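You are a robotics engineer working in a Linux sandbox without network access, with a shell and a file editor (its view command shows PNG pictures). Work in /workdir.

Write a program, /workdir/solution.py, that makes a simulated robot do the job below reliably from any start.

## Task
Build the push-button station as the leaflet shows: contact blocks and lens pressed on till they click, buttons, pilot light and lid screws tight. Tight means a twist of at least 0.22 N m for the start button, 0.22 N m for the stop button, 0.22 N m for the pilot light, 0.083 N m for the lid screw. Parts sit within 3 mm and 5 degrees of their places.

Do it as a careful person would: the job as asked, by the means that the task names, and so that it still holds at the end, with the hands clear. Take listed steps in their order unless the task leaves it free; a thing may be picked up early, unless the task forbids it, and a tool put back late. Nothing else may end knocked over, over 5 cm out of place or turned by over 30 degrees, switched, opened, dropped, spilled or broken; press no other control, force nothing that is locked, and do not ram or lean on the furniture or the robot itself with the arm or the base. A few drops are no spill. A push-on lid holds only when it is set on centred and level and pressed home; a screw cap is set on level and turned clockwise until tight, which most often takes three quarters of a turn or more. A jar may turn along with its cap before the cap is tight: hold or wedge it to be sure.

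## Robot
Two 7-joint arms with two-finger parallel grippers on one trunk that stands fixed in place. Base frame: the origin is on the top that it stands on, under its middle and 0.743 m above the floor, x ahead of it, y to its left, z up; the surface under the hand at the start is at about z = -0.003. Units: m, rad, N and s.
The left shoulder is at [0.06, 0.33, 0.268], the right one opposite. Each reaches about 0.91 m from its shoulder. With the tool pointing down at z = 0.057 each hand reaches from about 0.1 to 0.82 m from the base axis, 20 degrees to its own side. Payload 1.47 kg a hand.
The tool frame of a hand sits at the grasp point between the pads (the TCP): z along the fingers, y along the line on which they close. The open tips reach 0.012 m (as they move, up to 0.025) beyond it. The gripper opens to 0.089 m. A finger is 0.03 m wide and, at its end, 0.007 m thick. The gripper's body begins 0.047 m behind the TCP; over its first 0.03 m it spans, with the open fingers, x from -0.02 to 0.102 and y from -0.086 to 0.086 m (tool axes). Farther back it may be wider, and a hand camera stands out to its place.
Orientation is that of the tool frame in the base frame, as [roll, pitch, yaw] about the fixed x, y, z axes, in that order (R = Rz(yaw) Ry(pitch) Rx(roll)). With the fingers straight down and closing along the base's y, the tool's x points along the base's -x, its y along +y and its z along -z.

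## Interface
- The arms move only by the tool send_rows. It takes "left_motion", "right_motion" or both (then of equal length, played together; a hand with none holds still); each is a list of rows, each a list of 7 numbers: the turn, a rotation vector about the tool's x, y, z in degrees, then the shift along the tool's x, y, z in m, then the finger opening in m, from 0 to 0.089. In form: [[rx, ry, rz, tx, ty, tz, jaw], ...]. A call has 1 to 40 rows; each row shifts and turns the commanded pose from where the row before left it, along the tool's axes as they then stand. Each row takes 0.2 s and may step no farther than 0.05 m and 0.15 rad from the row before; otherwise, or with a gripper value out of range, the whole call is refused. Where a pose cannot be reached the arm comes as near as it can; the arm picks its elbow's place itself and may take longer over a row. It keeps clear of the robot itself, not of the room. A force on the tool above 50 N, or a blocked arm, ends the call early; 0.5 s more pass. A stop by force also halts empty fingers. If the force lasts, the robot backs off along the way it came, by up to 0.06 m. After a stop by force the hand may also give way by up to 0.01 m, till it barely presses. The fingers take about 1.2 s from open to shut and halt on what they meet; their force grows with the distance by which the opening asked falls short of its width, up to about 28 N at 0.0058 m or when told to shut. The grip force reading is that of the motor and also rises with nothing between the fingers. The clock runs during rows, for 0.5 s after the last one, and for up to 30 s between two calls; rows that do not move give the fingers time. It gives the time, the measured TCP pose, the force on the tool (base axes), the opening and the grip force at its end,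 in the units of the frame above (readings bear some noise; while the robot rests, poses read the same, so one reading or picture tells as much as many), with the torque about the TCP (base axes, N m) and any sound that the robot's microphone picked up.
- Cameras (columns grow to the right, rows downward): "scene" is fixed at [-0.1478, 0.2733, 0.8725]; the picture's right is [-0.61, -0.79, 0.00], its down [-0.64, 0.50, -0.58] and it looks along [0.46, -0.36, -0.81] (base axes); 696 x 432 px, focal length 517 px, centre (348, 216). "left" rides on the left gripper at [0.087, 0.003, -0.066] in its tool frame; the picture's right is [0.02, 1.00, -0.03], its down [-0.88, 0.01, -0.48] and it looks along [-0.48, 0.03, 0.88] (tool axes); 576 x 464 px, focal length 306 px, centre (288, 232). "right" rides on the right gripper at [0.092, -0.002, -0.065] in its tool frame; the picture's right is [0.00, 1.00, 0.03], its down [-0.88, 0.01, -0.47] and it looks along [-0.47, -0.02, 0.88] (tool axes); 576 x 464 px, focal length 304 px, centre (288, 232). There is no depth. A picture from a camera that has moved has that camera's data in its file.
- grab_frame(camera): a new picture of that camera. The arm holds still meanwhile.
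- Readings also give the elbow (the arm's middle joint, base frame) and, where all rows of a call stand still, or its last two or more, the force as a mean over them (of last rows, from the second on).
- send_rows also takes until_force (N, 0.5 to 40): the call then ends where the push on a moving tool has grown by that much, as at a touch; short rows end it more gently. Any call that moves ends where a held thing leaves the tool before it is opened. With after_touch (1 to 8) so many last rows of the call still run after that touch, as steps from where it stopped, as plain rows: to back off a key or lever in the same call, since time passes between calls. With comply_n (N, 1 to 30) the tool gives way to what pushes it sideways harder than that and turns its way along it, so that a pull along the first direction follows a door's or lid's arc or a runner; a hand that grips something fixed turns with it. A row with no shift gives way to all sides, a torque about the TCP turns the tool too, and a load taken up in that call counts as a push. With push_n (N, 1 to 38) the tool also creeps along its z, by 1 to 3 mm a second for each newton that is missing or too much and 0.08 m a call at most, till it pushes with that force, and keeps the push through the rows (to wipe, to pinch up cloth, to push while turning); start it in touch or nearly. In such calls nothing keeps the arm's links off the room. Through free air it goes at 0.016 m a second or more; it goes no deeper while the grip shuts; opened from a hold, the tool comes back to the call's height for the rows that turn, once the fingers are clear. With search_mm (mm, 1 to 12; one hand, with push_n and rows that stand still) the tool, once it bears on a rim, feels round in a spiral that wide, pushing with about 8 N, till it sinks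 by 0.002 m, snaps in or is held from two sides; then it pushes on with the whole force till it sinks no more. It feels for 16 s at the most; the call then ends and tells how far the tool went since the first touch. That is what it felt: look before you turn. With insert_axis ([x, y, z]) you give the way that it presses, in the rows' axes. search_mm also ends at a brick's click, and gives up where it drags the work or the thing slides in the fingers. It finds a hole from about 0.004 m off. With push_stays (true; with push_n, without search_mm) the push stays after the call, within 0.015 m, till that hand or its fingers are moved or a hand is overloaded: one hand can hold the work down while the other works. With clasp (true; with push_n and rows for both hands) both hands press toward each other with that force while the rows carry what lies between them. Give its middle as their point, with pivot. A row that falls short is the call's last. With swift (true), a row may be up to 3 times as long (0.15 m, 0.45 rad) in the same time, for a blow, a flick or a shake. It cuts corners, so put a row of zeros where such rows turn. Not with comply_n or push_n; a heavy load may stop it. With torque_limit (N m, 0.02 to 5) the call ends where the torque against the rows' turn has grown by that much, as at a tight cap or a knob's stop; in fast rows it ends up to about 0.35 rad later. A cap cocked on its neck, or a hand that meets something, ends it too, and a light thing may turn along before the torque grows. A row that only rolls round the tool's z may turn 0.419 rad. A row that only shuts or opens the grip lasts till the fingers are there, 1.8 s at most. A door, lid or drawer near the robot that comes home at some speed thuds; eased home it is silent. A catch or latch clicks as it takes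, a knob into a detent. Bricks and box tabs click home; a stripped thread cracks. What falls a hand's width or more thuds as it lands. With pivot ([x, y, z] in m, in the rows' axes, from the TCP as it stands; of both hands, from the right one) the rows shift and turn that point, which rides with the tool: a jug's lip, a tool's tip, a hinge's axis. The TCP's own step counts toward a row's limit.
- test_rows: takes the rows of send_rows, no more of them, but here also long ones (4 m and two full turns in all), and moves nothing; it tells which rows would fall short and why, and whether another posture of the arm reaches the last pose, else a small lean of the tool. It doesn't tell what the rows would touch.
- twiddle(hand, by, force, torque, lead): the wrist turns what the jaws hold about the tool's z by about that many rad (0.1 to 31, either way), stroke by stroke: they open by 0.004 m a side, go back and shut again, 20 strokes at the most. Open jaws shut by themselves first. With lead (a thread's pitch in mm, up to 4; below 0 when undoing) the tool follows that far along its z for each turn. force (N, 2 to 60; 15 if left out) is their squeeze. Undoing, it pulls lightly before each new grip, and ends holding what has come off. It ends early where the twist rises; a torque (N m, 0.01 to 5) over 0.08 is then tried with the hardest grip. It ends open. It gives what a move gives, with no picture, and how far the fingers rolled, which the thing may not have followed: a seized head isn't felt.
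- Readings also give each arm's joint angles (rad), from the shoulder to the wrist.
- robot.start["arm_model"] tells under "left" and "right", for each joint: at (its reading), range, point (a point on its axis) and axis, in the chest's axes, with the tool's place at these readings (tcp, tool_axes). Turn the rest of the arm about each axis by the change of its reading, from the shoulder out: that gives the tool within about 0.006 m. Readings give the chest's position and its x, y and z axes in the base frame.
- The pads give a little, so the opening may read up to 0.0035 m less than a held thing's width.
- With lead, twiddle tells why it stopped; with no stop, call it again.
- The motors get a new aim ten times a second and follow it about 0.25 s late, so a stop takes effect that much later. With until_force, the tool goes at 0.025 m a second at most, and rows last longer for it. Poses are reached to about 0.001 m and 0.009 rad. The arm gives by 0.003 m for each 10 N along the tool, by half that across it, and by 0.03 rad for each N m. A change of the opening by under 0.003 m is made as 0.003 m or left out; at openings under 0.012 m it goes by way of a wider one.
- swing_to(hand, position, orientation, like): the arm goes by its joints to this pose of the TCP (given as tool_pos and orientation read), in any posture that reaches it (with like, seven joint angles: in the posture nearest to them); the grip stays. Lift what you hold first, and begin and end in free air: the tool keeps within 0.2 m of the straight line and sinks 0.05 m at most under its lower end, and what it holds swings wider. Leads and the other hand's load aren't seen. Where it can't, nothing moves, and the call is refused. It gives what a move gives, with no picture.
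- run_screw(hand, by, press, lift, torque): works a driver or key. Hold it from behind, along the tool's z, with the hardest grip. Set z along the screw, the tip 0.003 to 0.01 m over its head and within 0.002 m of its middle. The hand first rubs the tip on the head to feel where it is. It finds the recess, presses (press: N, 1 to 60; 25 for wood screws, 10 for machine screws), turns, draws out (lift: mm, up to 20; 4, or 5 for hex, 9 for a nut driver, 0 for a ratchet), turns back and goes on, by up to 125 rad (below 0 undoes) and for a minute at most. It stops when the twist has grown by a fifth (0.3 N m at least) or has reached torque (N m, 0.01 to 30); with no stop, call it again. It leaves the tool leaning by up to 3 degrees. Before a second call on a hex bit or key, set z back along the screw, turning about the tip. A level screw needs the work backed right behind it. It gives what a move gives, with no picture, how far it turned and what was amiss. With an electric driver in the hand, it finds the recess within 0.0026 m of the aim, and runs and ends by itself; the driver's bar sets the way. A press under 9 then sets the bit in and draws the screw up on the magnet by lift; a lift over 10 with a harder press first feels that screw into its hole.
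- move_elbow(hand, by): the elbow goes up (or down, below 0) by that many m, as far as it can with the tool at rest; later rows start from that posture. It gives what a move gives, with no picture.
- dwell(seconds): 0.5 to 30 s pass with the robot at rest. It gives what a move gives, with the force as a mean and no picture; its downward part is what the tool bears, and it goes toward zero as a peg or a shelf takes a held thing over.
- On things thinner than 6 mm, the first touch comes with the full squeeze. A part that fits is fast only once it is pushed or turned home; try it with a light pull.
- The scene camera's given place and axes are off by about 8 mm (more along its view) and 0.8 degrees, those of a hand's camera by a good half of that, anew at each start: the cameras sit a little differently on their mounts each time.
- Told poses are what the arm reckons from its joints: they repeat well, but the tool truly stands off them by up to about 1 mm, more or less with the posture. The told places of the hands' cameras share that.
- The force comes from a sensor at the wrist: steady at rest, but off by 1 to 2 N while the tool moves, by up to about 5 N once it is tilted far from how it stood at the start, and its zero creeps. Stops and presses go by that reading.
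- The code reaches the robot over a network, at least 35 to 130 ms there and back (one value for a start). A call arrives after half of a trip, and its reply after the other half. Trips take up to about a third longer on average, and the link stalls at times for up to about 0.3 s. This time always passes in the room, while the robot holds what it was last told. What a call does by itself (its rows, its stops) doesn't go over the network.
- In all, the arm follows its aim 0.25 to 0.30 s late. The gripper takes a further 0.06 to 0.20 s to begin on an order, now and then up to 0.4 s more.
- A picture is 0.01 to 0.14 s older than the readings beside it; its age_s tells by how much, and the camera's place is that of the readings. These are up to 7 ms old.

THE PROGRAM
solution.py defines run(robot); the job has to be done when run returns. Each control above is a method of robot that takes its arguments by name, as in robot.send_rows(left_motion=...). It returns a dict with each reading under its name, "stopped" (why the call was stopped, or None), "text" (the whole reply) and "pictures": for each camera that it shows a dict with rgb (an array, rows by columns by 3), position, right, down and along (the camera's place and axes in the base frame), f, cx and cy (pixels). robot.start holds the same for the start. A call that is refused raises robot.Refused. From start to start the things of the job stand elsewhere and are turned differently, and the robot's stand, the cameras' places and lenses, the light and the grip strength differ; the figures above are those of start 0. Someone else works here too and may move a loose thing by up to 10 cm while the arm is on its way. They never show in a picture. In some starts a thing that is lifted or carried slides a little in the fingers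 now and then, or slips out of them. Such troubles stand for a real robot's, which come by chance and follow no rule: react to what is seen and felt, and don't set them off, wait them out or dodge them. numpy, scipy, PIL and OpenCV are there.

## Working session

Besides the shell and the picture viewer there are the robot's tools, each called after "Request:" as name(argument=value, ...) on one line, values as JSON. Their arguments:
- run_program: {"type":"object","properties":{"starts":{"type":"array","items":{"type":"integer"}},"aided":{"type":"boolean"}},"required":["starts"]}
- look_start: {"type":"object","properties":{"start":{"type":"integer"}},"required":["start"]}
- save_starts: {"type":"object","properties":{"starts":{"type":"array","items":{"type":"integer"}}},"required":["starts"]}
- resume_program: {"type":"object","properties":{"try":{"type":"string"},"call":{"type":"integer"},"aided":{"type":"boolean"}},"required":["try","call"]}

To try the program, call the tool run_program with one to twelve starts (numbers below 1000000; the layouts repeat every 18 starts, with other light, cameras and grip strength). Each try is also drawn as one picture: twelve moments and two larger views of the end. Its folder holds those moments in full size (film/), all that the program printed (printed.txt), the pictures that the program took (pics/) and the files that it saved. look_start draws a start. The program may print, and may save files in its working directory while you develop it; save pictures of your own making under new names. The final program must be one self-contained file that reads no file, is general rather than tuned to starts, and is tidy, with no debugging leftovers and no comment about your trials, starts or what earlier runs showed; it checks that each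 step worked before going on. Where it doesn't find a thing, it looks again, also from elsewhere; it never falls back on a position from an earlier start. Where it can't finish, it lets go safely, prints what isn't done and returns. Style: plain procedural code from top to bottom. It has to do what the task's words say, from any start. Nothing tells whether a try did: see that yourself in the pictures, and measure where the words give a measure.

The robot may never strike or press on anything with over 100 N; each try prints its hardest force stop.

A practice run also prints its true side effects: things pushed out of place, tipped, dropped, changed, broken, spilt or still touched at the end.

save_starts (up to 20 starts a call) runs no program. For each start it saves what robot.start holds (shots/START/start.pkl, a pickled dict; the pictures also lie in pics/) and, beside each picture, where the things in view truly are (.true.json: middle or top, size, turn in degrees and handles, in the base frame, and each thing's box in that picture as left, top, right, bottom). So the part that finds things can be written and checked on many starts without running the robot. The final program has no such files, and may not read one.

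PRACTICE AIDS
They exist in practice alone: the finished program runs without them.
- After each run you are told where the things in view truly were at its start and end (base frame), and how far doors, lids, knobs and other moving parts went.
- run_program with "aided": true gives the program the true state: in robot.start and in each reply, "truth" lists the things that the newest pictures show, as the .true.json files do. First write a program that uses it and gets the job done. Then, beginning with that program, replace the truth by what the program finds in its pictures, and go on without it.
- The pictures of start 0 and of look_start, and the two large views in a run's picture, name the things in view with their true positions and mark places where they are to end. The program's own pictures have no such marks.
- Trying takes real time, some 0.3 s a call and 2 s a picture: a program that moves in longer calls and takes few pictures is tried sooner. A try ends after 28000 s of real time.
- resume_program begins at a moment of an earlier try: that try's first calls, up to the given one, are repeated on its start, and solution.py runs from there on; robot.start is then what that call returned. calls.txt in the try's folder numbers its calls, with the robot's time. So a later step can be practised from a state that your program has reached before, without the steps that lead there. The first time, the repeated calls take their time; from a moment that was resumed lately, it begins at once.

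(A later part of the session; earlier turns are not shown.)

```bash
cd /workdir && cat src/p2_parts.py src/p3_vision.py
```

```text
# ---------------------------------------------------------------- the kit at scale 1
# Each part stands upright on its origin; +y is the back of the station.

def base_shape():
    pieces = [box(-100, 100, -29, 29, 0.5, 3.6, "black"), box(-100, 100, -29, -26.1, 3.6, 24, "black"),
              box(-100, 100, 26.1, 29, 3.6, 24, "black")]
    for k in (-1, 1):
        ends = (k * 100, k * 97.1)
        pieces += [box(*ends, -26.1, -18.2, 3.6, 24, "black"), box(*ends, 0.2, 26.1, 3.6, 24, "black"),
                   box(*ends, -18.2, 0.2, 3.6, 8, "black"), box(k * 84, k * 96, 13, 25, 3.6, 55, "black"),
                   ring(2, vec(k * 90, 19, 55)), box(k * 77.2, k * 87.1, -25.35, -23.2, 3.6, 28, "black")]
        pieces += [lathe([(1.4, 3.6), (1.4, 11)], "black", 26 * i - 65, 4 + k * 11) for i in range(6)]
    return join(pieces)


def lid_shape():
    pieces = [box(-100, 100, -29.1, 29.1, 0, 33.9, "yellow", 2)] + [ring(2.5, vec(x, 19, 33.9)) for x in (-90, 90)]
    for x in (-52, 0, 52):
        pieces += [lathe([(12.9, 33.9), (12.9, 36.4)], "yellow", x, 4), ring(10.9, vec(x, 4, 36.4))]
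    holes = [(vec(x, 4, 36.4), 11.5, "any") for x in (-52, 0, 52)]
    return join(pieces, holes + [(vec(x, -29, 17), 12, "any") for x in range(-50, 51, 10)])


def block_shape(colour):
    pieces = [box(-5.7, 5.7, -17.9, 17.9, 0, 33, colour), box(-2.8, 2.8, -2.8, 2.8, 33, 37, "black")]
    spots = []
    for k in (-1, 1):
        pieces += [ring(2, vec(0, k * 11, 0), -EZ), ring(3.2, vec(0, k * 11.6, 33))]
        spots += [(vec(0, k * 11, 0), 3, "any"), (vec(0, k * 11.6, 33), 4.5, "any"), (vec(0, k * 19.5, 25), 6, "any")]
    return join(pieces, spots)


def grommet_shape(colour):
    return join([box(k * 1.9, k * 7, -11.9, 11.9, 0, 18, colour, 1) for k in (1, -1)]
                + [box(-1.9, 1.9, -8.7, 8.7, 1, 16.5, "any")])


def plate_shape(colour):
    return join([box(-18, 18, -31.2, 16.8, 0, 4, colour), ring(13.1, 4 * EZ)],
                [(4 * EZ, 14, "any"), (4 * EZ, 9, "table")] + [(vec(x, -24, 4), 5.5, "any") for x in range(-12, 13, 4)])


def button_shape(collar, *head):
    return join([lathe([(10.5, 0), (10.5, 13.3)], "black"), lathe([(15.5, 13.3), (15.5, 25.2)], collar), *head])


def kit_shapes():
    shapes = {"base": base_shape(), "lid": lid_shape(),
              "start button": button_shape("metal", lathe([(12, 25.2), (12, 30.5), (10.5, 31.5)], "green")),
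              "pilot button": button_shape("black", lathe([(7, 25.2), (7, 32), (5.5, 33)], "white")),
              "stop button": button_shape("metal", lathe([(9, 25.2), (9, 31)], "black"),
                                          lathe([(19, 31), (19, 41), (15.5, 44.8), (8, 47)], "red")),
              "lens": join([lathe([(12, 0), (12, 11.7), (7.5, 14.4)], "amber")]),
              "screw": join([lathe([(2.2, 0), (2.2, 13)], "metal"), lathe([(4.5, 13), (4.5, 16), (3, 17.5)], "metal")])}
    shapes.update({f"{colour} block": block_shape(colour) for colour in ("green", "red", "white", "blue")})
    shapes.update({f"{colour} plate": plate_shape(colour) for colour in ("green", "red", "white")})
    shapes.update({f"{colour} grommet": grommet_shape(colour) for colour in ("black", "white")})
    return shapes


def resting_ways(kind):
    """The turns from upright in which a part can lie on the table, the likeliest first."""
    flat, side, over = turn(EY, 90), turn(EX, 90), turn(EY, 180)
    ways = {"block": [flat, np.eye(3), side], "screw": [turn(EY, 80)], "stop button": [turn(EY, 80), np.eye(3)],
            "button": [np.eye(3), flat, over], "grommet": [np.eye(3), flat, side], "plate": [np.eye(3), over],
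            "lens": [np.eye(3), flat, over], "lid": [np.eye(3)], "base": [np.eye(3)]}
    return ways.get(kind) or ways[family(kind)]


def family(kind):
    return kind.split()[-1]


def resting(kind, R, place):
    """A body of this kind with these axes that lies on the table with its middle over the place."""
    body = {"kind": kind, "shape": S["shapes"][kind], "R": R, "t": np.zeros(3)}
    lowest = 0 if R[2, 2] > 0.999 else to_world(body, body["shape"]["cloud"])[:, 2].min()
    body["t"] = vec(*(place[:2] - middle(body)[:2]), S["table"] - lowest)
    return body


# ---------------------------------------------------------------- pictures

def pad_tip(jaw):
    """How far the pads reach beyond the tool point; the fingers swing on links."""
    return -0.0361 + np.sqrt(0.0602 ** 2 - (min(jaw, OPEN) / 2 - 0.007) ** 2)


def finger_solids(jaw):
    w, t = jaw / MM / 2, pad_tip(jaw) / MM
    return join([box(-16.5, 16.5, k * (w - 0.6), k * (w + 8), t - 45, t + 1.5) for k in (1, -1)]
                + [box(-9, 9, k * w, k * (w + 15), t - 45, t - 13) for k in (1, -1)]
                + [box(-19, 19, k * (w - 3), k * (w + 32), t - 90, t - 36) for k in (1, -1)])


def finger_body(view):
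    """The sharp edges of the fingers that stand in a hand's picture."""
    w, t = view["jaw"] / MM / 2, pad_tip(view["jaw"]) / MM
    solids, edges = [], []
    for k in (1, -1):
        out, pad = k * EY, k * (w + 0.12)
        edges += [edge_line((-11, pad, t), (11, pad, t), -out, EZ, gap=0.6),
                  edge_line((-14.6, pad, t - 35), (-14.6, pad, t - 3), -out, -EX, gap=1),
                  edge_line((14.6, pad, t - 35), (14.6, pad, t - 3), -out, EX, gap=2),
                  edge_line((15.7, k * (w + 7.05), t - 13), (15.7, k * (w + 7.05), t - 1.5), out, EX, gap=0.5),
                  edge_line((15.7, k * (w + 2.17), t - 35), (15.7, k * (w + 2.17), t - 2), -out, EX, gap=2),
                  edge_line((15.7, k * (w + 3.2), t - 0.9), (15.7, k * (w + 6.2), t - 0.9), EZ, EX, gap=0.3)]
        solids += box(-14, 14, k * (w + 0.5), k * (w + 6.5), t - 45, t - 0.8)[0]
    shape = join([(solids, np.vstack(edges), np.zeros((0, 7)))])
    return {"kind": "fingers", "shape": shape, "R": view["R"], "t": view["p"], "scale": 1.0}


def make_view(picture, hand, pose, jaw):
    """A hand's picture with its camera and the fingers that stand in it."""
    axes = spin(rotvec(np.array([picture["right"], picture["down"], picture["along"]]).T))
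    view = {"rgb": np.ascontiguousarray(picture["rgb"], np.uint8), "hand": hand, "jaw": jaw, "p": pose[0], "R": pose[1],
            "f": picture["f"], "mid": np.array([picture["cx"], picture["cy"]]) - 0.5,
            "told": (np.array(picture["position"], float), axes), "fingers": finger_solids(jaw)}
    view["soft"] = cv2.GaussianBlur(view["rgb"].astype(np.float32), (0, 0), 0.6)
    set_mount(view, S["mount"][hand])
    return view


def set_mount(view, error):
    place, axes = view["told"]
    view["c"], view["C"] = place + axes @ error[:3], axes @ spin(error[3:])


def project(view, points):
    local = (points - view["c"]) @ view["C"]
    return local[..., :2] / np.maximum(local[..., 2:], 1e-3) * view["f"] + view["mid"]


def sample(image, pixels, mode=cv2.INTER_LINEAR):
    """The image at these pixels; any number of them in any arrangement."""
    flat = pixels.reshape(-1, 2).astype(np.float32)
    grid = np.resize(flat, (len(flat) // 1024 + 1, 1024, 2))
    values = cv2.remap(image, grid, None, mode, borderMode=cv2.BORDER_REPLICATE)
    return values.reshape((-1,) + image.shape[2:])[:len(flat)].reshape(pixels.shape[:-1] + image.shape[2:])


def in_picture(view, points, border=5):
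    pixels = project(view, points)
    return ((pixels > border) & (pixels < np.array(view["rgb"].shape[1::-1]) - 1 - border)).all(-1)


def unblocked(view, points, others=()):
    """Which points lie in the picture and behind neither the fingers nor the other bodies."""
    seen = in_picture(view, points)
    seen &= ~hidden(view["fingers"], (points - view["p"]) @ view["R"], (view["c"] - view["p"]) @ view["R"])
    for other in others:
        seen &= ~hidden(other["shape"], to_body(other, points), to_body(other, view["c"]), 0.3 * MM)
    return seen


def tones(view):
    """Per pixel: red over green, blue over green and brightness, as logarithms."""
    light = np.log(cv2.GaussianBlur(view["soft"], (0, 0), 0.6) + 6)
    return np.dstack([light[..., 0] - light[..., 1], light[..., 2] - light[..., 1], light.mean(2)])


def bit(colour):
    return 1 << COLOURS.index(colour)


def paint(view):
    """Per pixel, one bit for each colour that it could be; the bare table serves as the standard."""
    if "paint" in view:
        return view["paint"]
    tone = tones(view) - np.r_[S["tint"][view["hand"]], 0].astype(np.float32)
    off_table = norm(tone[..., :2])
    tone[..., 2] -= np.median(tone[..., 2][off_table < max(0.06, np.percentile(off_table, 3))])
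    a, b, light = tone[..., 0] - 0.15, tone[..., 1] - 0.04, tone[..., 2]
    strength, hue = np.hypot(a, b), np.degrees(np.arctan2(b, a))
    table = (off_table < 0.075) & (light > -0.9) & (light < 0.4)
    rules = {"table": table, "any": strength >= 0, "white": (strength < 0.16) & (light > -0.15) & ~table,
             "black": (strength < 0.2) & (light < -0.2) & ~table | (light < -1.1), "metal": (strength < 0.16) & ~table}
    for colour, (low, high, least) in HUES.items():
        rules[colour] = (hue > low) & (hue < high) & (strength > least)
    view["paint"] = sum(mask.astype(np.uint16) * bit(colour) for colour, mask in rules.items()) * beside_fingers(view)
    return view["paint"]


def beside_fingers(view):
    height, width = view["rgb"].shape[:2]
    pixels = np.dstack(np.meshgrid(np.arange(3, width, 6), np.arange(3, height, 6))).reshape(-1, 2)
    far = np.c_[(pixels - view["mid"]) / view["f"], np.ones(len(pixels))] @ view["C"].T * 0.3 + view["c"]
    covered = hidden(view["fingers"], (far - view["p"]) @ view["R"], (view["c"] - view["p"]) @ view["R"])
    return cv2.resize(np.uint8(~covered).reshape(-1, len(range(3, width, 6))), (width, height))


# ---------------------------------------------------------------- fitting shapes to pictures

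def edge_samples(body, view, others=(), outline=False, most=1500):
    """The body's edge samples that the camera sees: points, pixels and normals in the picture."""
    shape, eye = body["shape"], to_body(body, view["c"])
    ray = unit(eye - shape["P"])
    a, b = np.sum(ray * shape["A"], 1), np.sum(ray * shape["B"], 1)
    index = np.flatnonzero(np.where(shape["smooth"] | outline, a * b < 0, np.maximum(a, b) > 0.05))
    index = index[::len(index) // most + 1]
    index = index[~hidden(shape, shape["P"][index], eye)]
    points = to_world(body, shape["P"][index])
    seen = in_picture(view, points) if body["kind"] == "fingers" else unblocked(view, points, others)
    index, points = index[seen], points[seen]
    pixels = project(view, points)
    along = unit(project(view, points + 1e-4 * shape["T"][index] @ body["R"].T) - pixels)
    return points, pixels, along[:, ::-1] * [1, -1]


def skin_samples(body, view, others=(), most=300):
    """The body's coloured skin samples that the camera sees: points, colour bits and weights."""
    shape, eye = body["shape"], to_body(body, view["c"])
    facing = np.sum(unit(eye - shape["skin"]) * shape["normal"], 1)
    index = np.flatnonzero((facing > 0.3) & (shape["colour"] != COLOURS.index("any")))
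    index = index[::len(index) // most + 1]
    index = index[~hidden(shape, shape["skin"][index], eye)]
    index = index[unblocked(view, to_world(body, shape["skin"][index]), others)]
    colour = shape["colour"][index]
    weight = facing[index] / np.sqrt(np.bincount(colour, facing[index])[colour])
    return to_world(body, shape["skin"][index]), 1 << colour, weight / (weight.sum() + 1e-9)


def colour_scores(view, skin, shifts):
    """The share of the skin samples that meet their colour after each of the shifts."""
    points, bits, weight = skin
    return (sample(paint(view), project(view, points + shifts[:, None]), cv2.INTER_NEAREST) & bits > 0) @ weight


def edge_scores(view, points, normal, shifts, blur):
    """How well the edge samples meet the picture's edges, in place and direction, after each shift."""
    if blur not in view:
        soft = cv2.GaussianBlur(view["soft"], (0, 0), blur)
        gx, gy = (cv2.Sobel(soft, cv2.CV_32F, k, 1 - k) * (blur + 0.5) / 8 for k in (1, 0))
        field = np.dstack([np.sum(gx * gx - gy * gy, 2), np.sum(2 * gx * gy, 2)])
        strength = np.sqrt(norm(field))[..., None] + 1e-6
        view[blur] = field / (strength * (strength + 12))
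    field = sample(view[blur], project(view, points + shifts[:, None]))
    double = np.c_[normal[:, 0] ** 2 - normal[:, 1] ** 2, 2 * normal[:, 0] * normal[:, 1]]
    return np.maximum(np.sum(field * double, 2), -0.1).sum(1) / (len(points) + 3)


def edge_terms(body, view, reach, others=(), outline=False):
    """Per sample: its point, the offset (px) of the nearest edge, a weight, and d(offset)/d(point)."""
    points, pixels, normal = edge_samples(body, view, others, outline)
    steps = np.arange(-2 * reach - 2, 2 * reach + 3) * 0.5
    line = pixels[:, None] + steps[:, None] * normal[:, None]
    profile = sum(sample(view["soft"], line + k * normal[:, None, ::-1] * [1, -1]) for k in (-1, 0, 1)) / 3
    slope, steps = norm(profile[:, 2:] - profile[:, :-2]), steps[2:-2]
    peak = (slope[:, 1:-1] >= slope[:, 2:]) & (slope[:, 1:-1] > slope[:, :-2])
    merit = np.sqrt(slope[:, 1:-1]) * peak / (1 + (1.5 * steps / reach) ** 2)
    best, rows = merit.argmax(1), np.arange(len(points))
    a, b, c = (slope[rows, best + k] for k in range(3))
    offset = steps[best] + 0.25 * np.clip((a - c) / np.minimum(a - 2 * b + c, -1e-6), -1, 1)
    weight = np.clip((b - 2) / 10, 0, 1) * peak.any(1) / (1 + (offset / (0.2 * reach + 0.1)) ** 2)
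    local = (points - view["c"]) @ view["C"]
    rate = np.c_[normal, -np.sum(normal * local[:, :2], 1) / local[:, 2]] * (view["f"] / local[:, 2:]) @ view["C"].T
    return points, offset, weight, rate


def refine(body, views, freedom, others=(), frame=np.eye(3), reaches=(4, 3, 2, 2, 1)):
    """A copy of the body fitted to the views; freedom is its leeway along and about the frame's axes."""
    body, stiffness, total = dict(body), np.diag(2 / np.square(freedom)), np.zeros(6)
    for reach in reaches:
        hessian, gradient, centre = stiffness.copy(), -stiffness @ total, middle(body)
        for view in views:
            points, offset, weight, rate = edge_terms(body, view, reach, others)
            jacobian = np.c_[rate @ frame, np.cross(points - centre, rate) @ frame]
            hessian += jacobian.T @ (jacobian * weight[:, None])
            gradient += jacobian.T @ (weight * offset)
        step = np.linalg.solve(hessian, gradient)
        total += step
        swing = spin(frame @ step[3:])
        body["t"], body["R"] = centre + frame @ step[:3] + swing @ (body["t"] - centre), swing @ body["R"]
    return body


def judge(body, views, others=()):
    """From 0 to 1: how well the body's edges and colours agree with the views."""
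    marks = [0.0]
    for view in views:
        weight = edge_terms(body, view, 3, others)[2]
        colour = colour_scores(view, skin_samples(body, view, others), np.zeros((1, 3)))[0]
        marks.append(weight.sum() / (len(weight) + 3) * colour)
    return sum(marks) / max(len(views), 1)


def best_shift(body, views, shifts, blur, others=()):
    """The shift after which the body agrees best with the views, and how well."""
    score = np.zeros(len(shifts))
    for view in views:
        points, _, normal = edge_samples(body, view, others, most=120)
        colour = colour_scores(view, skin_samples(body, view, others, 80), shifts)
        score += (edge_scores(view, points, normal, shifts, blur) + 0.3) * colour
    return shifts[score.argmax()], score.max()


def rough_mount(hand, views):
    """Finds the camera's true seat from where its own fingers stand in the pictures."""
    error = np.zeros(6)
    for span, step, blur in ((0.012, 0.001, 2.0), (0.0015, 0.0003, 1.0)):
        shifts = lattice(np.diag([1, 1, 1.6]), [span] * 3, step)
        score = 0
        for view in views:
            set_mount(view, error)
            points, _, normal = edge_samples(finger_body(view), view, most=200)
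            score = score + edge_scores(view, points, normal, -shifts @ view["C"].T, blur)
        error[:3] += shifts[score.argmax()]
    S["mount"][hand] = error


def fine_mounts(views, bodies, reaches=(4, 3, 3, 2, 2, 1, 1)):
    """Fits the cameras' seats, the kit's scale and the poses of upright bodies to all the views."""
    size = 13 + 4 * len(bodies)
    fingers = [finger_body(view) for view in views]
    for reach in reaches:
        hessian, gradient = np.diag([1e4] * 12 + [10.0] * (size - 12)), np.zeros(size)
        for view, own in zip(views, fingers):
            first = 6 * HANDS.index(view["hand"])
            for k, body in enumerate(bodies + [own]):
                points, offset, weight, rate = edge_terms(body, view, reach)
                jacobian = np.zeros((len(points), size))
                jacobian[:, first:first + 6] = -np.c_[rate, np.cross(points - view["c"], rate)].reshape(-1, 2, 3).dot(
                    view["C"]).reshape(-1, 6)
                if body is not own:
                    arm = points - body["t"]
                    jacobian[:, 12] = np.sum(rate * arm, 1) / S["scale"]
                    jacobian[:, 13 + 4 * k:17 + 4 * k] = np.c_[rate, np.cross(arm, rate)[:, 2]]
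                hessian += jacobian.T @ (jacobian * weight[:, None])
                gradient += jacobian.T @ (weight * offset)
        step = np.linalg.solve(hessian, gradient)
        S["scale"] += step[12]
        for hand, change in zip(HANDS, step[:12].reshape(2, 6)):
            S["mount"][hand] = S["mount"][hand] + change
        for body, change in zip(bodies, step[13:].reshape(-1, 4)):
            body["t"], body["R"] = body["t"] + change[:3], spin(EZ * change[3]) @ body["R"]
        for view in views:
            set_mount(view, S["mount"][view["hand"]])
```

```bash
cd /workdir && cat src/p4_motion.py
```

```text
# ---------------------------------------------------------------- arms: kinematics and room

def load_arms(start):
    chest, axes = np.array(start["chest position"]), np.array(start["chest axes"]).T
    S["arm"] = {}
    for hand in HANDS:
        model = start["arm_model"][hand]
        S["arm"][hand] = {"at": np.array(model["at"]), "range": np.array(model["range"]),
                          "point": np.array(model["point"]) @ axes.T + chest, "axis": unit(model["axis"]) @ axes.T,
                          "tcp": axes @ model["tcp"] + chest, "R": spin(rotvec(axes @ np.array(model["tool_axes"]).T))}


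def shoulder(hand):
    return S["arm"][hand]["point"][0]


def forward(hand, q):
    """Tool places, tool axes, joint points and joint axes for an array of postures."""
    arm = S["arm"][hand]
    R, t, points, axes = np.tile(np.eye(3), (len(q), 1, 1)), np.zeros((len(q), 3)), [], []
    for i, (point, axis) in enumerate(zip(arm["point"], arm["axis"])):
        points.append(R @ point + t)
        axes.append(R @ axis)
        R = R @ spin(np.outer(q[:, i] - arm["at"][i], axis))
        t = points[-1] - R @ point
    return R @ arm["tcp"] + t, R @ arm["R"], np.stack(points, 1), np.stack(axes, 1)


def inverse(hand, p, R, q, rounds=30):
    """Postures with a high elbow for arrays of poses, starting from q, and what they miss by."""
    low, high = S["arm"][hand]["range"].T + [[0.1], [-0.1]]
    for k in range(rounds):
        p0, R0, points, axes = forward(hand, q)
        miss = np.c_[p - p0, 0.3 * rotvec(R @ R0.transpose(0, 2, 1))][..., None]
        JT = np.concatenate([np.cross(axes, p0[:, None] - points), 0.3 * axes], 2)
        J = JT.transpose(0, 2, 1)
        drift = (-q * [0, 0, 0.3, 0, 0.05, 0, 0] * (k < rounds - 5))[..., None]
        step = (drift + JT @ np.linalg.solve(J @ JT + 1e-4 * np.eye(6), miss - J @ drift))[..., 0]
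        q = np.clip(q + step / np.maximum(1, np.abs(step).max(1, keepdims=True) / 0.5), low, high)
    return q, norm(miss[..., 0])


def strain(hand, q):
    """A cost that grows as postures near a joint's stop, a stretched arm or a straight wrist."""
    low, high = S["arm"][hand]["range"].T
    slack = np.minimum(q - low, high - q)
    return (np.sum(np.maximum(0.45 - slack, 0) ** 2, 1) * 12 + np.abs(q[:, 2]) + 0.25 * np.abs(q[:, 4])
            + 0.08 * np.abs(q[:, 6]) + 4 * np.maximum(0.9 - q[:, 3], 0) + 3 * np.maximum(0.45 - np.abs(q[:, 5]), 0)
            + np.maximum(-0.9 - q[:, 1], 0))


def postures(hand, poses):
    """The easiest posture for each pose and its cost, which is infinite out of reach."""
    p, R = (np.array([pose[k] for pose in poses]) for k in (0, 1))
    wrist = p - 0.25 * R[:, :, 2] - shoulder(hand)
    swivel = np.arctan2(wrist[:, 1], wrist[:, 0]) * np.sign(S["arm"][hand]["axis"][0][2])
    seeds = np.repeat([[0, 0, 0, 2, 0, 1.2, roll] for roll in (-2.0, 0.0, 2.0)], len(p), axis=0)
    seeds[:, 0] = np.tile(swivel, 3)
    q, miss = inverse(hand, np.tile(p, (3, 1)), np.tile(R, (3, 1, 1)), seeds)
    cost = np.where(miss < 0.5 * MM, strain(hand, q), np.inf).reshape(3, -1)
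    return q.reshape(3, -1, 7)[cost.argmin(0), np.arange(len(p))], cost.min(0)


def gripper_boxes(jaw):
    """Low and high corners of the boxes that hold one half of the gripper, in tool axes."""
    w, t = jaw / MM / 2, pad_tip(jaw) / MM
    return np.array([[(-15.7, w, -47), (15.7, w + 7, t + 1)], [(-7.5, w, -47), (7.5, w + 14, t - 14)],
                     [(-19, w, -47), (19, w + 28, t - 38)], [(-20, 0, -80), (20, max(w + 42, 60), -47)],
                     [(20, 0, -140), (102, 24, -47)], [(-40, 0, -150), (40, 60, -77)],
                     [(-46, 0, -290), (46, 46, -150)]]) * MM


def clearance(p, R, jaw, cloud):
    """The gripper's distance from the cloud; the table counts for all but the fingers."""
    boxes = gripper_boxes(jaw)
    ups = np.array([R[2], R[2] * [1, -1, 1]])[:, None]
    least = p[2] - S["table"] + np.minimum(boxes[2:, 0] * ups, boxes[2:, 1] * ups).sum(-1).min()
    local = (cloud - p) @ R
    local[:, 1] = np.abs(local[:, 1])
    local = local[(local[:, 1] < 0.13) & (np.abs(local[:, 0] - 0.03) < 0.12) & (local[:, 2] < 0.07)]
    for k, (low, high) in enumerate(boxes):
        out = np.maximum(low - local, local - high)
        gap = norm(np.maximum(out, 0)).min(initial=0.04)
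        least = min(least, gap if k < 3 else gap - 4 * MM)
    return min(least, 0.036)


def arm_clearance(hand, q, cloud):
    """The distance of the wrist and forearm from the table and the cloud, for one posture."""
    points = forward(hand, q[None])[2][0]
    spine = points[5] + np.linspace(0, 1, 6)[:, None] * (points[3] - points[5])
    tall = cloud[cloud[:, 2] > spine[:, 2].min() - 0.11]
    return min(norm(tall[:, None] - spine).min(initial=1.0), spine[:, 2].min() - S["table"]) - 0.07


def obstacles(without=(), coarse=False):
    """Points on the fixtures and on the parts that are not in a hand."""
    parts = [part for part in S["parts"] if part["t"] is not None and "held" not in part
             and not any(part is other for other in without)]
    cloud = np.vstack([S["fixtures"]] + [to_world(part, part["shape"]["cloud"]) for part in parts])
    if coarse:
        cell = np.floor(cloud / 0.012).astype(np.int64) @ [1, 1000, 1000000]
        cloud = cloud[np.unique(cell, return_index=True)[1]]
    return cloud


# ---------------------------------------------------------------- arms: moves

def command(control, **arguments):
    S["last"] = getattr(S["robot"], control)(**arguments)
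    return S["last"]


def reading(hand, name):
    return np.array(S["last"][f"{hand}_{name}"], float)


def tool(hand):
    return reading(hand, "tool_pos"), Rotation.from_euler("xyz", reading(hand, "orientation")).as_matrix()


def aim(hand):
    """The pose from which the next row starts: the last one asked, unless the tool reads otherwise."""
    (p, R), (p0, R0) = tool(hand), S["aim"].get(hand, tool(hand))
    if norm(p - p0) > 1.3 * MM or norm(rotvec(R0.T @ R)) > 0.012:
        return p, R
    return p0 + 0.3 * (p - p0), R0 @ spin(0.3 * rotvec(R0.T @ R))


def send(hand, rows, **options):
    for first in range(0, len(rows), 40):
        motion = [[float(value) for value in row] for row in rows[first:first + 40]]
        reply = command("send_rows", **{f"{hand}_motion": motion}, **options)
        if reply["stopped"]:
            break
    return reply


def hold_still(hand, rows=1, **options):
    return send(hand, [[0] * 6 + [S["jaw"][hand]]] * rows, **options)


def set_jaw(hand, jaw):
    S["jaw"][hand] = float(np.clip(jaw, 0, OPEN))
    hold_still(hand)
    return float(reading(hand, "width"))


def move(hand, p, R=None, step=0.035, **options):
    """Takes the tool along a straight line."""
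    p0, R0 = aim(hand)
    swing = np.zeros(3) if R is None else rotvec(R0.T @ R)
    count = int(np.ceil(max(norm(p - p0) / step, norm(swing) / 0.13, 1)))
    rows = [[*np.degrees(swing / count), *((p - p0) @ R0 @ spin(swing * k / count) / count), S["jaw"][hand]]
            for k in range(count)]
    S["aim"][hand] = p, R0 if R is None else R
    return send(hand, rows, **options)


def line_poses(start, end, gap=0.03):
    swing = rotvec(start[1].T @ end[1])
    shares = np.linspace(0, 1, int(max(norm(end[0] - start[0]) / gap, norm(swing) / 0.25)) + 2)
    return start[0] + np.outer(shares, end[0] - start[0]), start[1] @ spin(np.outer(shares, swing))


def follow(hand, q, start, end):
    """The posture in which a straight move ends, or None where the arm cannot follow it."""
    for p, R in zip(*line_poses(start, end, 0.06)):
        q, miss = inverse(hand, p[None], R[None], q[None], 8)
        q = q[0]
        if miss[0] > MM:
            return None
    return q


def path_clearance(hand, places, axes, cloud):
    """The least room that the gripper and what it holds have along these poses."""
    least = min(clearance(p, R, max(S["jaw"][hand], 0.04), cloud) for p, R in zip(places, axes))
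    for part in S["parts"]:
        if part.get("held") == hand:
            offset, axes_in_hand = part["in hand"]
            points = part["shape"]["cloud"][::len(part["shape"]["cloud"]) // 40] * S["scale"] @ axes_in_hand.T + offset
            for p, R in zip(places, axes):
                world = points @ R.T + p
                near = cloud[(cloud[:, 2] > world[:, 2].min() - 0.04) & (norm(cloud - p) < 0.2)]
                least = min(least, norm(near[:, None] - world).min(initial=1.0) - 0.008, world[:, 2].min() - S["table"])
    return least


def raised(hand, pose, height):
    """The pose lifted to a height, and drawn toward the shoulder if the arm is too short for it."""
    p, R = vec(*pose[0][:2], max(pose[0][2], height)), pose[1]
    wrist = p - 0.25 * R[:, 2] - shoulder(hand)
    excess = norm(wrist[:2]) - np.sqrt(max(0.68 ** 2 - wrist[2] ** 2, 0.01))
    return p - unit(wrist * [1, 1, 0]) * np.clip(excess, 0, p[2] - pose[0][2]), R


def swing_clearance(hand, q0, q1, cloud):
    path = q0 + np.outer(np.linspace(0, 1, int(np.abs(q1 - q0).max() / 0.12) + 4), q1 - q0)
    places, axes = forward(hand, path)[:2]
    if places[:, 2].min() < min(places[0, 2], places[-1, 2]) - 0.04:
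        return -1.0
    return min(path_clearance(hand, places, axes, cloud), min(arm_clearance(hand, q, cloud) for q in path[::2]))


def travel(hand, p, R):
    """Takes the hand from free air to a pose in free air, over whatever stands between."""
    if S["working"] != hand:
        idle, S["working"] = S["working"], hand
        park(idle)
    return fly(hand, p, R)


def park(hand):
    side = np.sign(shoulder(hand)[1])
    fly(hand, shoulder(hand) + vec(0.06, side * 0.34, 0.08), pointing_down(side * 80))


def fly(hand, p, R):
    cloud, start, q0 = obstacles(coarse=True), tool(hand), reading(hand, "joint angles")
    q1 = postures(hand, [(p, R)])[0][0]
    if norm(p - start[0]) < 0.15 and norm(rotvec(start[1].T @ R)) < 0.6:
        places, axes = line_poses(start, (p, R), 0.015)
        q = follow(hand, q0, start, (p, R))
        room = min(0.02, 0.8 * path_clearance(hand, places[[0, -1]], axes[[0, -1]], cloud))
        if q is not None and np.abs(q - q1).max() < 0.5 and path_clearance(hand, places, axes, cloud) >= room:
            return not move(hand, p, R)["stopped"]
    for height in S["table"] + np.array([0.1, 0.14, 0.19, 0.25, 0.32, 0.39]):
        over_start, over_goal = raised(hand, start, height), raised(hand, (p, R), height)
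        qa, qb = follow(hand, q0, start, over_start), follow(hand, q1, (p, R), over_goal)
        if qb is None or swing_clearance(hand, q0 if qa is None else qa, qb, cloud) < (0.025 if height < 0.35 else 0):
            continue
        if norm(over_start[0] - tool(hand)[0]) > 5 * MM and move(hand, *over_start)["stopped"]:
            return False
        try:
            command("swing_to", hand=hand, position=over_goal[0].tolist(), like=qb.tolist(),
                    orientation=Rotation.from_matrix(R).as_euler("xyz").tolist())
        except S["robot"].Refused:
            continue
        S["aim"][hand] = over_goal
        if not S["last"]["stopped"] and norm(over_goal[0] - p) > 2 * MM:
            move(hand, p, R)
        return not S["last"]["stopped"] and norm(tool(hand)[0] - p) < 0.01
    return False
```

```bash
cd /workdir && cat src/p5_survey.py; cat dev/hooks_log.py dev/off.py dev/o5.py; ls runs dev
```

```text
# ---------------------------------------------------------------- maps of the table

def cell_points(z=0.0):
    return np.dstack(np.meshgrid(np.arange(MAP_SIZE[0]), np.arange(MAP_SIZE[1]), [0])) * CELL + vec(*MAP_CORNER, z)


def on_map(view, image, z):
    """The image as it falls on the map's cells at this height."""
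    camera = np.array([[view["f"], 0, view["mid"][0]], [0, view["f"], view["mid"][1]], [0, 0, 1]]) @ view["C"].T
    warp = camera @ np.c_[EX * CELL, EY * CELL, vec(*MAP_CORNER, z) - view["c"]]
    ahead = warp[2, 0] * np.arange(MAP_SIZE[0]) + warp[2, 1] * np.arange(MAP_SIZE[1])[:, None] + warp[2, 2] > 0
    return cv2.warpPerspective(image, warp, MAP_SIZE, flags=cv2.INTER_NEAREST | cv2.WARP_INVERSE_MAP) * ahead


def cell_of(points):
    index = np.clip(np.round((points[..., :2] - MAP_CORNER) / CELL).astype(int), 0, np.array(MAP_SIZE) - 1)
    return index[..., 1], index[..., 0]


def disc(cells):
    return cv2.getStructuringElement(cv2.MORPH_ELLIPSE, (2 * cells + 1, 2 * cells + 1))


def plain_patches(view):
    """Labels the smooth patches whose tint is near the table's; the wall is one of them."""
    tone = cv2.GaussianBlur(tones(view), (0, 0), 2)
    slope = np.hypot(*(cv2.Sobel(tone[..., 2], cv2.CV_32F, k, 1 - k) for k in (0, 1))) / 8
    plain = (norm(tone[..., :2] - S["tint"][view["hand"]]) < 0.15) & (slope < 0.013) & (paint(view) > 0)
    return cv2.connectedComponents(cv2.erode(np.uint8(plain), disc(3)), connectivity=4, ltype=cv2.CV_16U)[1]


def find_wall(views):
    """Grows the known table top; the wall rises at that edge of it which has plain surface beyond."""
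    points, top = cell_points(), S["home"]
    patches = [on_map(view, plain_patches(view), S["table"]) * (norm(points - view["c"]) < 1.0) for view in views]
    bare = [on_map(view, paint(view), S["table"]) & bit("table") > 0 for view in views]
    plain = sum(labels > 0 for labels in patches)
    for _ in range(4):
        votes = 0
        for labels, mask in zip(patches, bare):
            known = np.bincount(labels[top & mask], minlength=labels.max() + 1) / (np.bincount(labels.ravel()) + 1)
            votes = votes + ((known > 0.04)[labels] & mask & (labels > 0))
        pieces = cv2.connectedComponents(cv2.erode(np.uint8(S["home"] | (votes > 0.5 * plain)), disc(1)))[1]
        top = pieces == np.median(pieces[S["home"]])
    S["top"] = top
    top, plain = (points[::3, ::3][mask[::3, ::3]] for mask in (top, plain > 0))
    best = -1
    for azimuth in range(-75, 76):
        normal = turn(EZ, azimuth)[:, 0]
        edge = np.percentile(top @ normal, 99.8)
        score = np.sum(top @ normal > edge - 0.05) * (50 + np.sum(np.abs(plain @ normal - edge - 0.1) < 0.08))
        if score > best:
            best, S["wall"] = score, (normal, edge + 0.012)


def carve(view):
    """Lowers the height map wherever the view looks through to the bare table."""
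    bare = cv2.erode(np.uint8(paint(view) & bit("table") > 0), disc(1))
    for height in LAYERS:
        clear = on_map(view, bare, S["table"] + height) > 0
        S["height"][clear] = np.minimum(S["height"][clear], height)


def colour_votes(views, colour, z):
    """Per cell, the share of the views that show this colour at this height."""
    votes, seen = np.zeros((2,) + MAP_SIZE[::-1], np.float32)
    for view in views:
        flat = on_map(view, paint(view), z)
        votes += flat & bit(colour) > 0
        seen += flat > 0
    return votes / np.maximum(seen, 1), seen


# ---------------------------------------------------------------- finding parts

def views_of(point, views, most):
    """The nearest views that have the point in sight."""
    showing = [view for view in views if unblocked(view, point + lattice([EX, EY], [0.01] * 2, 0.01)).all()]
    return sorted(showing, key=lambda view: norm(view["c"] - point))[:most]


def main_colour(kind):
    marks = {"base": "black", "lid": "yellow", "lens": "amber", "screw": "metal", "start": "green", "stop": "red",
             "pilot": "white"}
    return marks.get(kind.split()[0], kind.split()[0])


def likely_places(kind, way, views, allowed):
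    """Where patches of the kind's colour and size show in the views."""
    body = resting(kind, way, np.zeros(3))
    shape = body["shape"]
    marked = (shape["colour"] == COLOURS.index(main_colour(kind))) & ((shape["normal"] @ way.T)[:, 2] > 0.5)
    top = to_world(body, shape["skin"][marked] if marked.any() else shape["skin"])
    votes = colour_votes(views, main_colour(kind), np.median(top[:, 2]))[0] * allowed
    width = max(0.7 * np.sqrt(top[:, :2].var(0).sum()) / CELL, 1.5)
    soft = cv2.GaussianBlur(votes, (0, 0), width)
    halo = cv2.GaussianBlur(votes, (0, 0), 2.5 * width)
    peaks = (soft == cv2.dilate(soft, disc(int(width)))) & (soft > 0.1) & (halo < 0.75 * soft)
    return cell_points(middle(body)[2])[peaks][np.argsort(-(soft - halo)[peaks])]


def search(kind, way, place, views, span=None, others=()):
    """The best fit of a part that rests this way near the place, with its mark."""
    size = norm(np.ptp(S["shapes"][kind]["cloud"], axis=0))
    span = span or 0.006 + 0.15 * size
    shifts = lattice([EX, EY], [span] * 2, max(span / 9, 1.2 * MM))
    is_round = family(kind) in ("button", "lens", "screw") and abs(way[2, 2]) > 0.99
    trials = []
    for yaw in np.arange(0, 1 if is_round else 360, 4 if size > 0.1 else 12):
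        body = resting(kind, turn(EZ, yaw) @ way, place)
        shift, score = best_shift(body, views, shifts, 2.0, others)
        trials.append((score, {**body, "t": body["t"] + shift}))
    scores = np.array([score for score, _ in trials])
    peaks = np.flatnonzero((scores >= np.roll(scores, 1)) & (scores >= np.roll(scores, -1)))
    fits = [refine(trials[k][1], views, ON_TABLE, others) for k in peaks[np.argsort(-scores[peaks])][:4]]
    return max(({**fit, "mark": judge(fit, views, others)} for fit in fits), key=lambda fit: fit["mark"])


def overlap(a, b):
    """The larger share of either body's outline points that lie within the other."""
    return max(inside(one["shape"], to_body(one, to_world(two, two["shape"]["cloud"][::5])), 1.5 * MM).mean()
               for one, two in ((a, b), (b, a)))


def sightings(kind, way, views, allowed, most):
    found = []
    for place in likely_places(kind, way, views, allowed)[:most]:
        near = views_of(place, views, 3)
        if near:
            found.append(search(kind, way, place, near))
    return found


def table_top():
    """The cells within the outline of the known table top."""
    outline = cv2.convexHull(cv2.findNonZero(np.uint8(S["top"])))
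    return cv2.fillConvexPoly(np.zeros(MAP_SIZE[::-1], np.uint8), outline, 1) > 0


def open_ground():
    """The table top but for the robot's feet and the leaflet."""
    tall = cv2.morphologyEx(np.uint8(S["height"] > 0.07), cv2.MORPH_OPEN, disc(18))
    blocked = cv2.dilate(tall, disc(18)) & cv2.morphologyEx(np.uint8(S["height"] > 0), cv2.MORPH_OPEN, disc(15))
    feet = np.min([norm(cell_points()[..., :2] - shoulder(hand)[:2]) for hand in HANDS], 0) < 0.07
    return table_top() & (blocked == 0) & ~feet


def find_parts(wanted, views, allowed):
    """Gives each wanted part the best fit of its kind that no other part has taken."""
    for attempt in range(3):
        found = []
        for kind in sorted({part["kind"] for part in wanted if part["t"] is None}):
            for way in resting_ways(kind)[attempt:attempt + 1]:
                found += sightings(kind, way, views, allowed, 14 if kind == "screw" else 3 if kind in ("base", "lid") else 8)
        for fit in sorted(found, key=lambda fit: -fit["mark"] - 0.1 * (fit["kind"] != "screw")):
            free = [part for part in wanted if part["kind"] == fit["kind"] and part["t"] is None]
            taken = [part for part in S["parts"] if part["t"] is not None and "held" not in part]
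            if free and fit["mark"] > LEAST_MARK and all(overlap(fit, part) < 0.4 for part in taken):
                free[0].update(fit)


# ---------------------------------------------------------------- looking around

def snap(hand):
    picture = S["robot"].grab_frame(camera=hand)["pictures"][hand]
    return make_view(picture, hand, tool(hand), float(reading(hand, "width")))


def camera_pose(hand, target, distance, R):
    """The tool pose with these axes whose camera has the target in its middle."""
    place, along = S["camera"][hand]
    return target - R @ (place + distance * along), R


def learn_tint(hand, views):
    """The table's tint in this hand's camera, from the ground between the shoulders and the hands."""
    points = cell_points(S["table"])[S["home"]][::20]
    seen = np.vstack([sample(tones(view), project(view, points[unblocked(view, points)]))[:, :2] for view in views])
    tint = np.median(seen, 0)
    for radius in (0.15, 0.08, 0.06):
        tint = np.median(seen[norm(seen - tint) < max(radius, np.percentile(norm(seen - tint), 10))], 0)
    S["tint"][hand] = tint


def begin(robot):
    S.update(robot=robot, last=robot.start, scale=1.0, table=-0.005, parts=[], working="left", camera={}, aim={},
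             tint={}, jaw={hand: OPEN for hand in HANDS}, mount={hand: np.zeros(6) for hand in HANDS},
             wall=(EX, 0.55), shapes=kit_shapes(), height=np.full(MAP_SIZE[::-1], 0.28, np.float32))
    load_arms(robot.start)
    corners = []
    for hand in HANDS:
        picture, (p, R) = robot.start["pictures"][hand], tool(hand)
        S["camera"][hand] = ((picture["position"] - p) @ R, picture["along"] @ R)
        corners += [shoulder(hand) * [1, 0.6, 0] + 0.04 * EX, 0.75 * p]
    home = cv2.convexHull(np.int32(cell_of(np.array(corners))[::-1]).T.copy())
    S["home"] = cv2.fillConvexPoly(np.zeros(MAP_SIZE[::-1], np.uint8), home, 1) > 0


import pickle, time
_LOG=open('log.txt','w')
def log(*a): print(*a,file=_LOG,flush=True)
_command=command; _N=[0]
def command(control, **kw):
    t=time.time(); _N[0]+=1
    try: r=_command(control, **kw)
    except S['robot'].Refused as e:
        log(_N[0],control,'REFUSED',e); raise
    h=kw.get('hand') or ('left' if 'left_motion' in kw else 'right')
    opt={k:(np.round(v,3).tolist() if not isinstance(v,str) else v) for k,v in kw.items() if 'motion' not in k and k not in('hand','like','orientation')}
    extra=[l for l in r['text'].split('\n') if not l.startswith(('clock','left_','right_','chest','left joints allow','right joints allow'))]
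    log(_N[0],'%.1f'%r['clock'],control,h[0],len(kw.get(h+'_motion',[])),opt,np.round(np.array(r[h+'_tool_pos'])*1000,1).tolist(),'F',r[h+'_force'],'T',r[h+'_wrist_torque'],'w',r[h+'_width'],'g',r[h+'_grasp_force'],'q',np.round(r[h+'_joint angles'],1).tolist(),*extra)
    return r
_snap=snap
def snap(hand):
    _N[0]+=1
    r = S["robot"].grab_frame(camera=hand); picture=r["pictures"][hand]
    if 'truth' in r: pickle.dump(r['truth'],open('t%04d.pkl'%_N[0],'wb'))
    args=(picture, hand, tool(hand), float(reading(hand, "width")))
    pickle.dump(args,open('v%04d.pkl'%_N[0],'wb')); log(_N[0],'snap',hand)
    return make_view(*args)
import pickle,glob,os,sys,time
for f in ('p1_geom','p2_parts','p3_vision','p4_motion','p5_survey'):
    exec(compile(open('/workdir/src/%s.py'%f).read(),f,'exec'))
class Rb: pass
def load_run(d,start=None):
    r=Rb(); r.start=pickle.load(open(start or d+'/start.pkl','rb')); begin(r)
    vs=[]
    for f in sorted(glob.glob(d+'/v*.pkl')):
        v=make_view(*pickle.load(open(f,'rb'))); v['name']=f[-8:-4]
        t=f[:-9]+'t'+f[-8:]
        if os.path.exists(t): v['truth']=pickle.load(open(t,'rb'))
        vs.append(v)
    return vs
RUNS={0:'/workdir/runs/007_start0',**{k:'/workdir/runs/009_start%d'%k for k in (1,2,3,4,5,6,7,11,12,13,14,17)}}
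def sheet(ims,name,W=1400):
    rows=[[]]
    for im in ims:
        im=im[:,:W]
        if im.ndim==2: im=np.dstack([im]*3)
        if sum(i.shape[1] for i in rows[-1])+im.shape[1]>W: rows.append([])
        rows[-1].append(im)
    out=[]
    for r in rows:
        H=max(i.shape[0] for i in r); r=np.hstack([cv2.copyMakeBorder(i,0,H-i.shape[0],0,0,0) for i in r]); out.append(cv2.copyMakeBorder(r,0,0,0,W-r.shape[1],0))
    cv2.imwrite('/workdir/v/'+name+'.png',np.vstack(out)[:,:,::-1])
exec(open('/workdir/dev/off.py').read())
KINDS=['base','lid']+[c+' block' for c in 'green green red red white blue'.split()]+['black grommet','white grommet','green plate','red plate','white plate','start button','pilot button','stop button','screw','screw','lens']
NAME={'button box base':'base','button box lid':'lid','cable grommet':'black grommet','blanking grommet':'white grommet','pilot light':'pilot button','amber lens':'lens','lid screw':'screw'}
_s=sightings; ALL=[]
def sightings(*a):
    r=_s(*a); ALL.extend(r); return r
for k in map(int,sys.argv[1:]):
    vs=load_run(RUNS[k]); t=time.time(); ALL.clear()
    T0={}
    for v in vs:
        for tr in v.get('truth',[]): T0[(tr['name'],tuple(tr['centre']))]=tr
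    for h in HANDS:
        hv=[v for v in vs if v['hand']==h]; rough_mount(h,hv[-4:]); learn_tint(h,hv)
        for v in hv: set_mount(v,S['mount'][h])
    use=[v for v in vs if v['jaw']>0.07]
    find_wall(use)
    for v in use: carve(v)
    S['parts']=[dict(kind=n,shape=S['shapes'][n],t=None) for n in KINDS]
    allowed=open_ground()
    best=None
    for sc in (0.95,1.0,1.05):
        S['scale']=sc; f=max(sightings('lid',np.eye(3),use,allowed,2),key=lambda f:f['mark'])
        if best is None or f['mark']>best[1]['mark']: best=sc,f
    S['scale']=best[0]; S['parts'][1].update(best[1]); 
    fine_mounts(vs,S['parts'][1:2],(6,4,3,2,2,1)); S['table']=S['parts'][1]['t'][2]
    find_parts(S['parts'][:1],use,allowed)
    fine_mounts(vs,S['parts'][:2]); S['table']=np.mean([p['t'][2] for p in S['parts'][:2]])
    t1=time.time()-t
    find_parts(S['parts'],use,allowed)
    tb=[x for x in T0.values() if x['name']=='button box base'][0]
    print('START',k,'scale %.3f/%.3f table %.1f/%.0f'%(S['scale'],tb['size'][0]/0.2,S['table']*1000,tb['foot_top_z'][0]*1000),'t %.0f %.0f'%(t1,time.time()-t))
    out=[]
    for p in S['parts']:
        if p['t'] is None: out.append(p['kind']+' MISSING'); continue
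        tr=[x for x in T0.values() if NAME.get(x['name'],x['name'].replace(' contact','').replace(' legend',''))==p['kind']]
        alt=[f['mark'] for f in ALL if f['kind']==p['kind'] and all(q['t'] is None or q['kind']!=p['kind'] or norm(middle(f)-middle(q))>0.02 for q in S['parts'])]
        e=''
        if tr:
            x=min(tr,key=lambda x:norm(middle(p)-x['centre'])); d=norm((middle(p)-x['centre'])[:2])*1000
            ax=0 if x['tilt']<45 else 1; dy=wrap(heading(p['R'][:,ax])-90*ax-x['yaw']) if False else (heading(p['R'][:,ax])-90*ax-x['yaw']+180)%360-180
            e='!%.0fmm'%d if d>2.5 and p['kind']!='screw' else ''
            if family(p['kind']) in('base','lid','plate') and abs(dy)>3: e+='!yaw%.0f'%dy
        out.append('%s %.2f/%.2f%s'%(p['kind'][:1]+p['kind'].split()[-1][:3],p['mark'],max(alt,default=0),e))
    print(' | '.join(out))
    pickle.dump(dict(parts=[{k:v for k,v in p.items() if k!='shape'} for p in S['parts']],**{n:S[n] for n in ('scale','table','mount','tint','height','top','wall')}),open('/workdir/dev/s%d.pkl'%k,'wb'))
dev:
c1.pkl
c1.py
c2.pkl
c2.py
c3.pkl
c3.py
c4.py
c5.py
c6.py
c7.py
e1.py
e2.py
hooks0.py
hooks_log.py
kin0.py
lib0.py
m0.pkl
m0b.pkl
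mont.py
o1.py
o2.py
o3.py
o4.py
o5.py
off.py
p1_geom.py
p3_vision.py
s0.pkl
s1.pkl
s11.pkl
s2.pkl
s3.pkl
s7.pkl
t1.py
t2.py
t3.py
t4.py
vis_dev.py

runs:
002_start1
003_start0
004_start0
005_start0
006_start14
006_start4
007_start0
008_start0
009_start1
009_start11
009_start12
009_start13
009_start14
009_start17
009_start2
009_start3
009_start4
009_start5
009_start6
009_start7
```

View /workdir/start0/pics/000_scene.png

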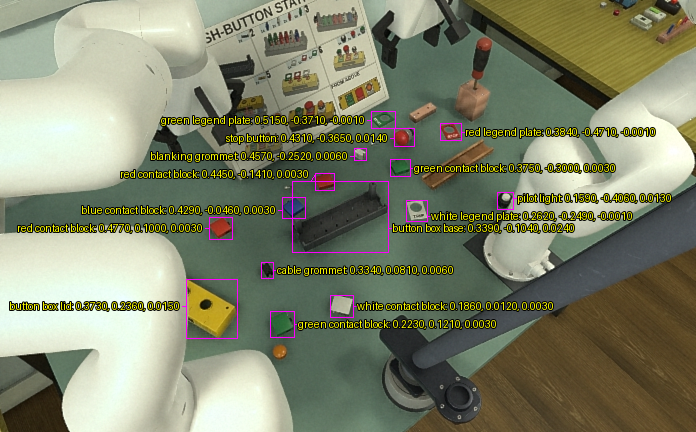

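```bash
cd /workdir && cat solution.py | tail -60; cat dev/e2.py; cat dev/mont.py; ls v | tail -50; ls shots; ls runs/009_start4
```

```text
    place, along = S["camera"][hand]
    return target - R @ (place + distance * along), R


def sweep(hand):
    """Pictures of the hand's half of the table, taken from above the tallest things."""
    side, views = np.sign(shoulder(hand)[1]), []
    for x, y in ((0.2, 0.52), (0.42, 0.52), (0.6, 0.48), (0.68, 0.3), (0.62, 0.1), (0.42, 0.1), (0.44, 0.31),
                 (0.26, 0.3), (0.22, 0.1)):
        leans = [(azimuth, lean) for azimuth in range(0, 360, 30) for lean in (0, 14, 28)]
        poses = [camera_pose(hand, vec(x, side * y, 0.41), 0, pointing_down(*lean)) for lean in leans]
        cost = postures(hand, poses)[1] - 0.03 * np.array(leans)[:, 1]
        if np.isfinite(cost.min()) and travel(hand, *poses[cost.argmin()]):
            views.append(snap(hand))
    return views


def begin(robot):
    S.update(robot=robot, last=robot.start, scale=1.0, table=-0.005, parts=[], working="left", camera={}, aim={},
             jaw={hand: OPEN for hand in HANDS}, mount={hand: np.zeros(6) for hand in HANDS})
    load_arms(robot.start)
    for hand in HANDS:
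        picture, (p, R) = robot.start["pictures"][hand], tool(hand)
        S["camera"][hand] = ((picture["position"] - p) @ R, picture["along"] @ R)
    S["fixtures"] = lattice([EX, EY], [0.4, 0.7], 0.03) + vec(0.5, 0, 0.25)


import pickle, time
_LOG=open('log.txt','w')
def log(*a): print(*a,file=_LOG,flush=True)
_command=command; _N=[0]
def command(control, **kw):
    t=time.time(); _N[0]+=1
    try: r=_command(control, **kw)
    except S['robot'].Refused as e:
        log(_N[0],control,'REFUSED',e); raise
    h=kw.get('hand') or ('left' if 'left_motion' in kw else 'right')
    opt={k:(np.round(v,3).tolist() if not isinstance(v,str) else v) for k,v in kw.items() if 'motion' not in k and k not in('hand','like','orientation')}
    extra=[l for l in r['text'].split('\n') if not l.startswith(('clock','left_','right_','chest','left joints allow','right joints allow'))]
    log(_N[0],'%.1f'%r['clock'],control,h[0],len(kw.get(h+'_motion',[])),opt,np.round(np.array(r[h+'_tool_pos'])*1000,1).tolist(),'F',r[h+'_force'],'T',r[h+'_wrist_torque'],'w',r[h+'_width'],'g',r[h+'_grasp_force'],'q',np.round(r[h+'_joint angles'],1).tolist(),*extra)
    return r
_snap=snap
def snap(hand):
    _N[0]+=1
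    r = S["robot"].grab_frame(camera=hand); picture=r["pictures"][hand]
    if 'truth' in r: pickle.dump(r['truth'],open('t%04d.pkl'%_N[0],'wb'))
    args=(picture, hand, tool(hand), float(reading(hand, "width")))
    pickle.dump(args,open('v%04d.pkl'%_N[0],'wb')); log(_N[0],'snap',hand)
    return make_view(*args)

def run(robot):
    begin(robot)
    pickle.dump(robot.start,open('start.pkl','wb'))
    for h in HANDS:
        p,R=tool(h); move(h,vec(p[0],p[1],0.35))
    park('right')
    for h in HANDS:
        sweep(h)
        for w in (0.05,0.015): set_jaw(h,w); snap(h)
        set_jaw(h,OPEN)

def run(robot):
    begin(robot)
    pickle.dump(robot.start,open('start.pkl','wb'))
    for h in HANDS:
        p,R=tool(h); move(h,vec(p[0],p[1],0.35))
    park('right')
    for h in HANDS:
        sweep(h)
        for w in (0.05,0.015): set_jaw(h,w); snap(h)
        set_jaw(h,OPEN)
import sys,cv2,numpy as np
# usage: mont.py out cols scale crop(x0,y0,x1,y1|-) rot files...
out,cols,scale,crop,rot=sys.argv[1],int(sys.argv[2]),float(sys.argv[3]),sys.argv[4],sys.argv[5]
ims=[]
for f in sys.argv[6:]:
    im=cv2.imread(f)
    if crop!='-':
        x0,y0,x1,y1=map(int,crop.split(',')); im=im[y0:y1,x0:x1]
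    if 'r' in rot: im=cv2.rotate(im,cv2.ROTATE_180)
    if 'g' in rot: im=(255*(im/255.)**0.6).astype(np.uint8)
    im=cv2.resize(im,None,fx=scale,fy=scale,interpolation=cv2.INTER_CUBIC if scale>1 else cv2.INTER_AREA)
    cv2.putText(im,f.split('/')[-1][:-4],(3,14),0,0.5,(0,255,255),1); ims.append(im)
H=max(i.shape[0] for i in ims);W=max(i.shape[1] for i in ims)
ims=[cv2.copyMakeBorder(i,0,H-i.shape[0],0,W-i.shape[1],0) for i in ims]
while len(ims)%cols: ims.append(np.zeros_like(ims[0]))
cv2.imwrite('/workdir/v/'+out+'.png',np.vstack([np.hstack(ims[i:i+cols]) for i in range(0,len(ims),cols)]))
a.png
a0.png
a1.png
b.png
m0.png
m1.png
m2.png
0
1
10
11
12
13
14
15
16
17
2
3
4
5
6
7
8
9
calls.txt
film
film.png
log.txt
pics
printed.txt
solution.py
start.pkl
t0005.pkl
t0007.pkl
t0009.pkl
t0011.pkl
t0013.pkl
t0015.pkl
t0017.pkl
t0019.pkl
t0021.pkl
t0023.pkl
t0025.pkl
t0029.pkl
t0032.pkl
t0034.pkl
t0036.pkl
t0038.pkl
t0040.pkl
t0042.pkl
t0045.pkl
t0047.pkl
t0049.pkl
t0051.pkl
v0005.pkl
v0007.pkl
v0009.pkl
v0011.pkl
v0013.pkl
v0015.pkl
v0017.pkl
v0019.pkl
v0021.pkl
v0023.pkl
v0025.pkl
v0029.pkl
v0032.pkl
v0034.pkl
v0036.pkl
v0038.pkl
v0040.pkl
v0042.pkl
v0045.pkl
v0047.pkl
v0049.pkl
v0051.pkl
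```

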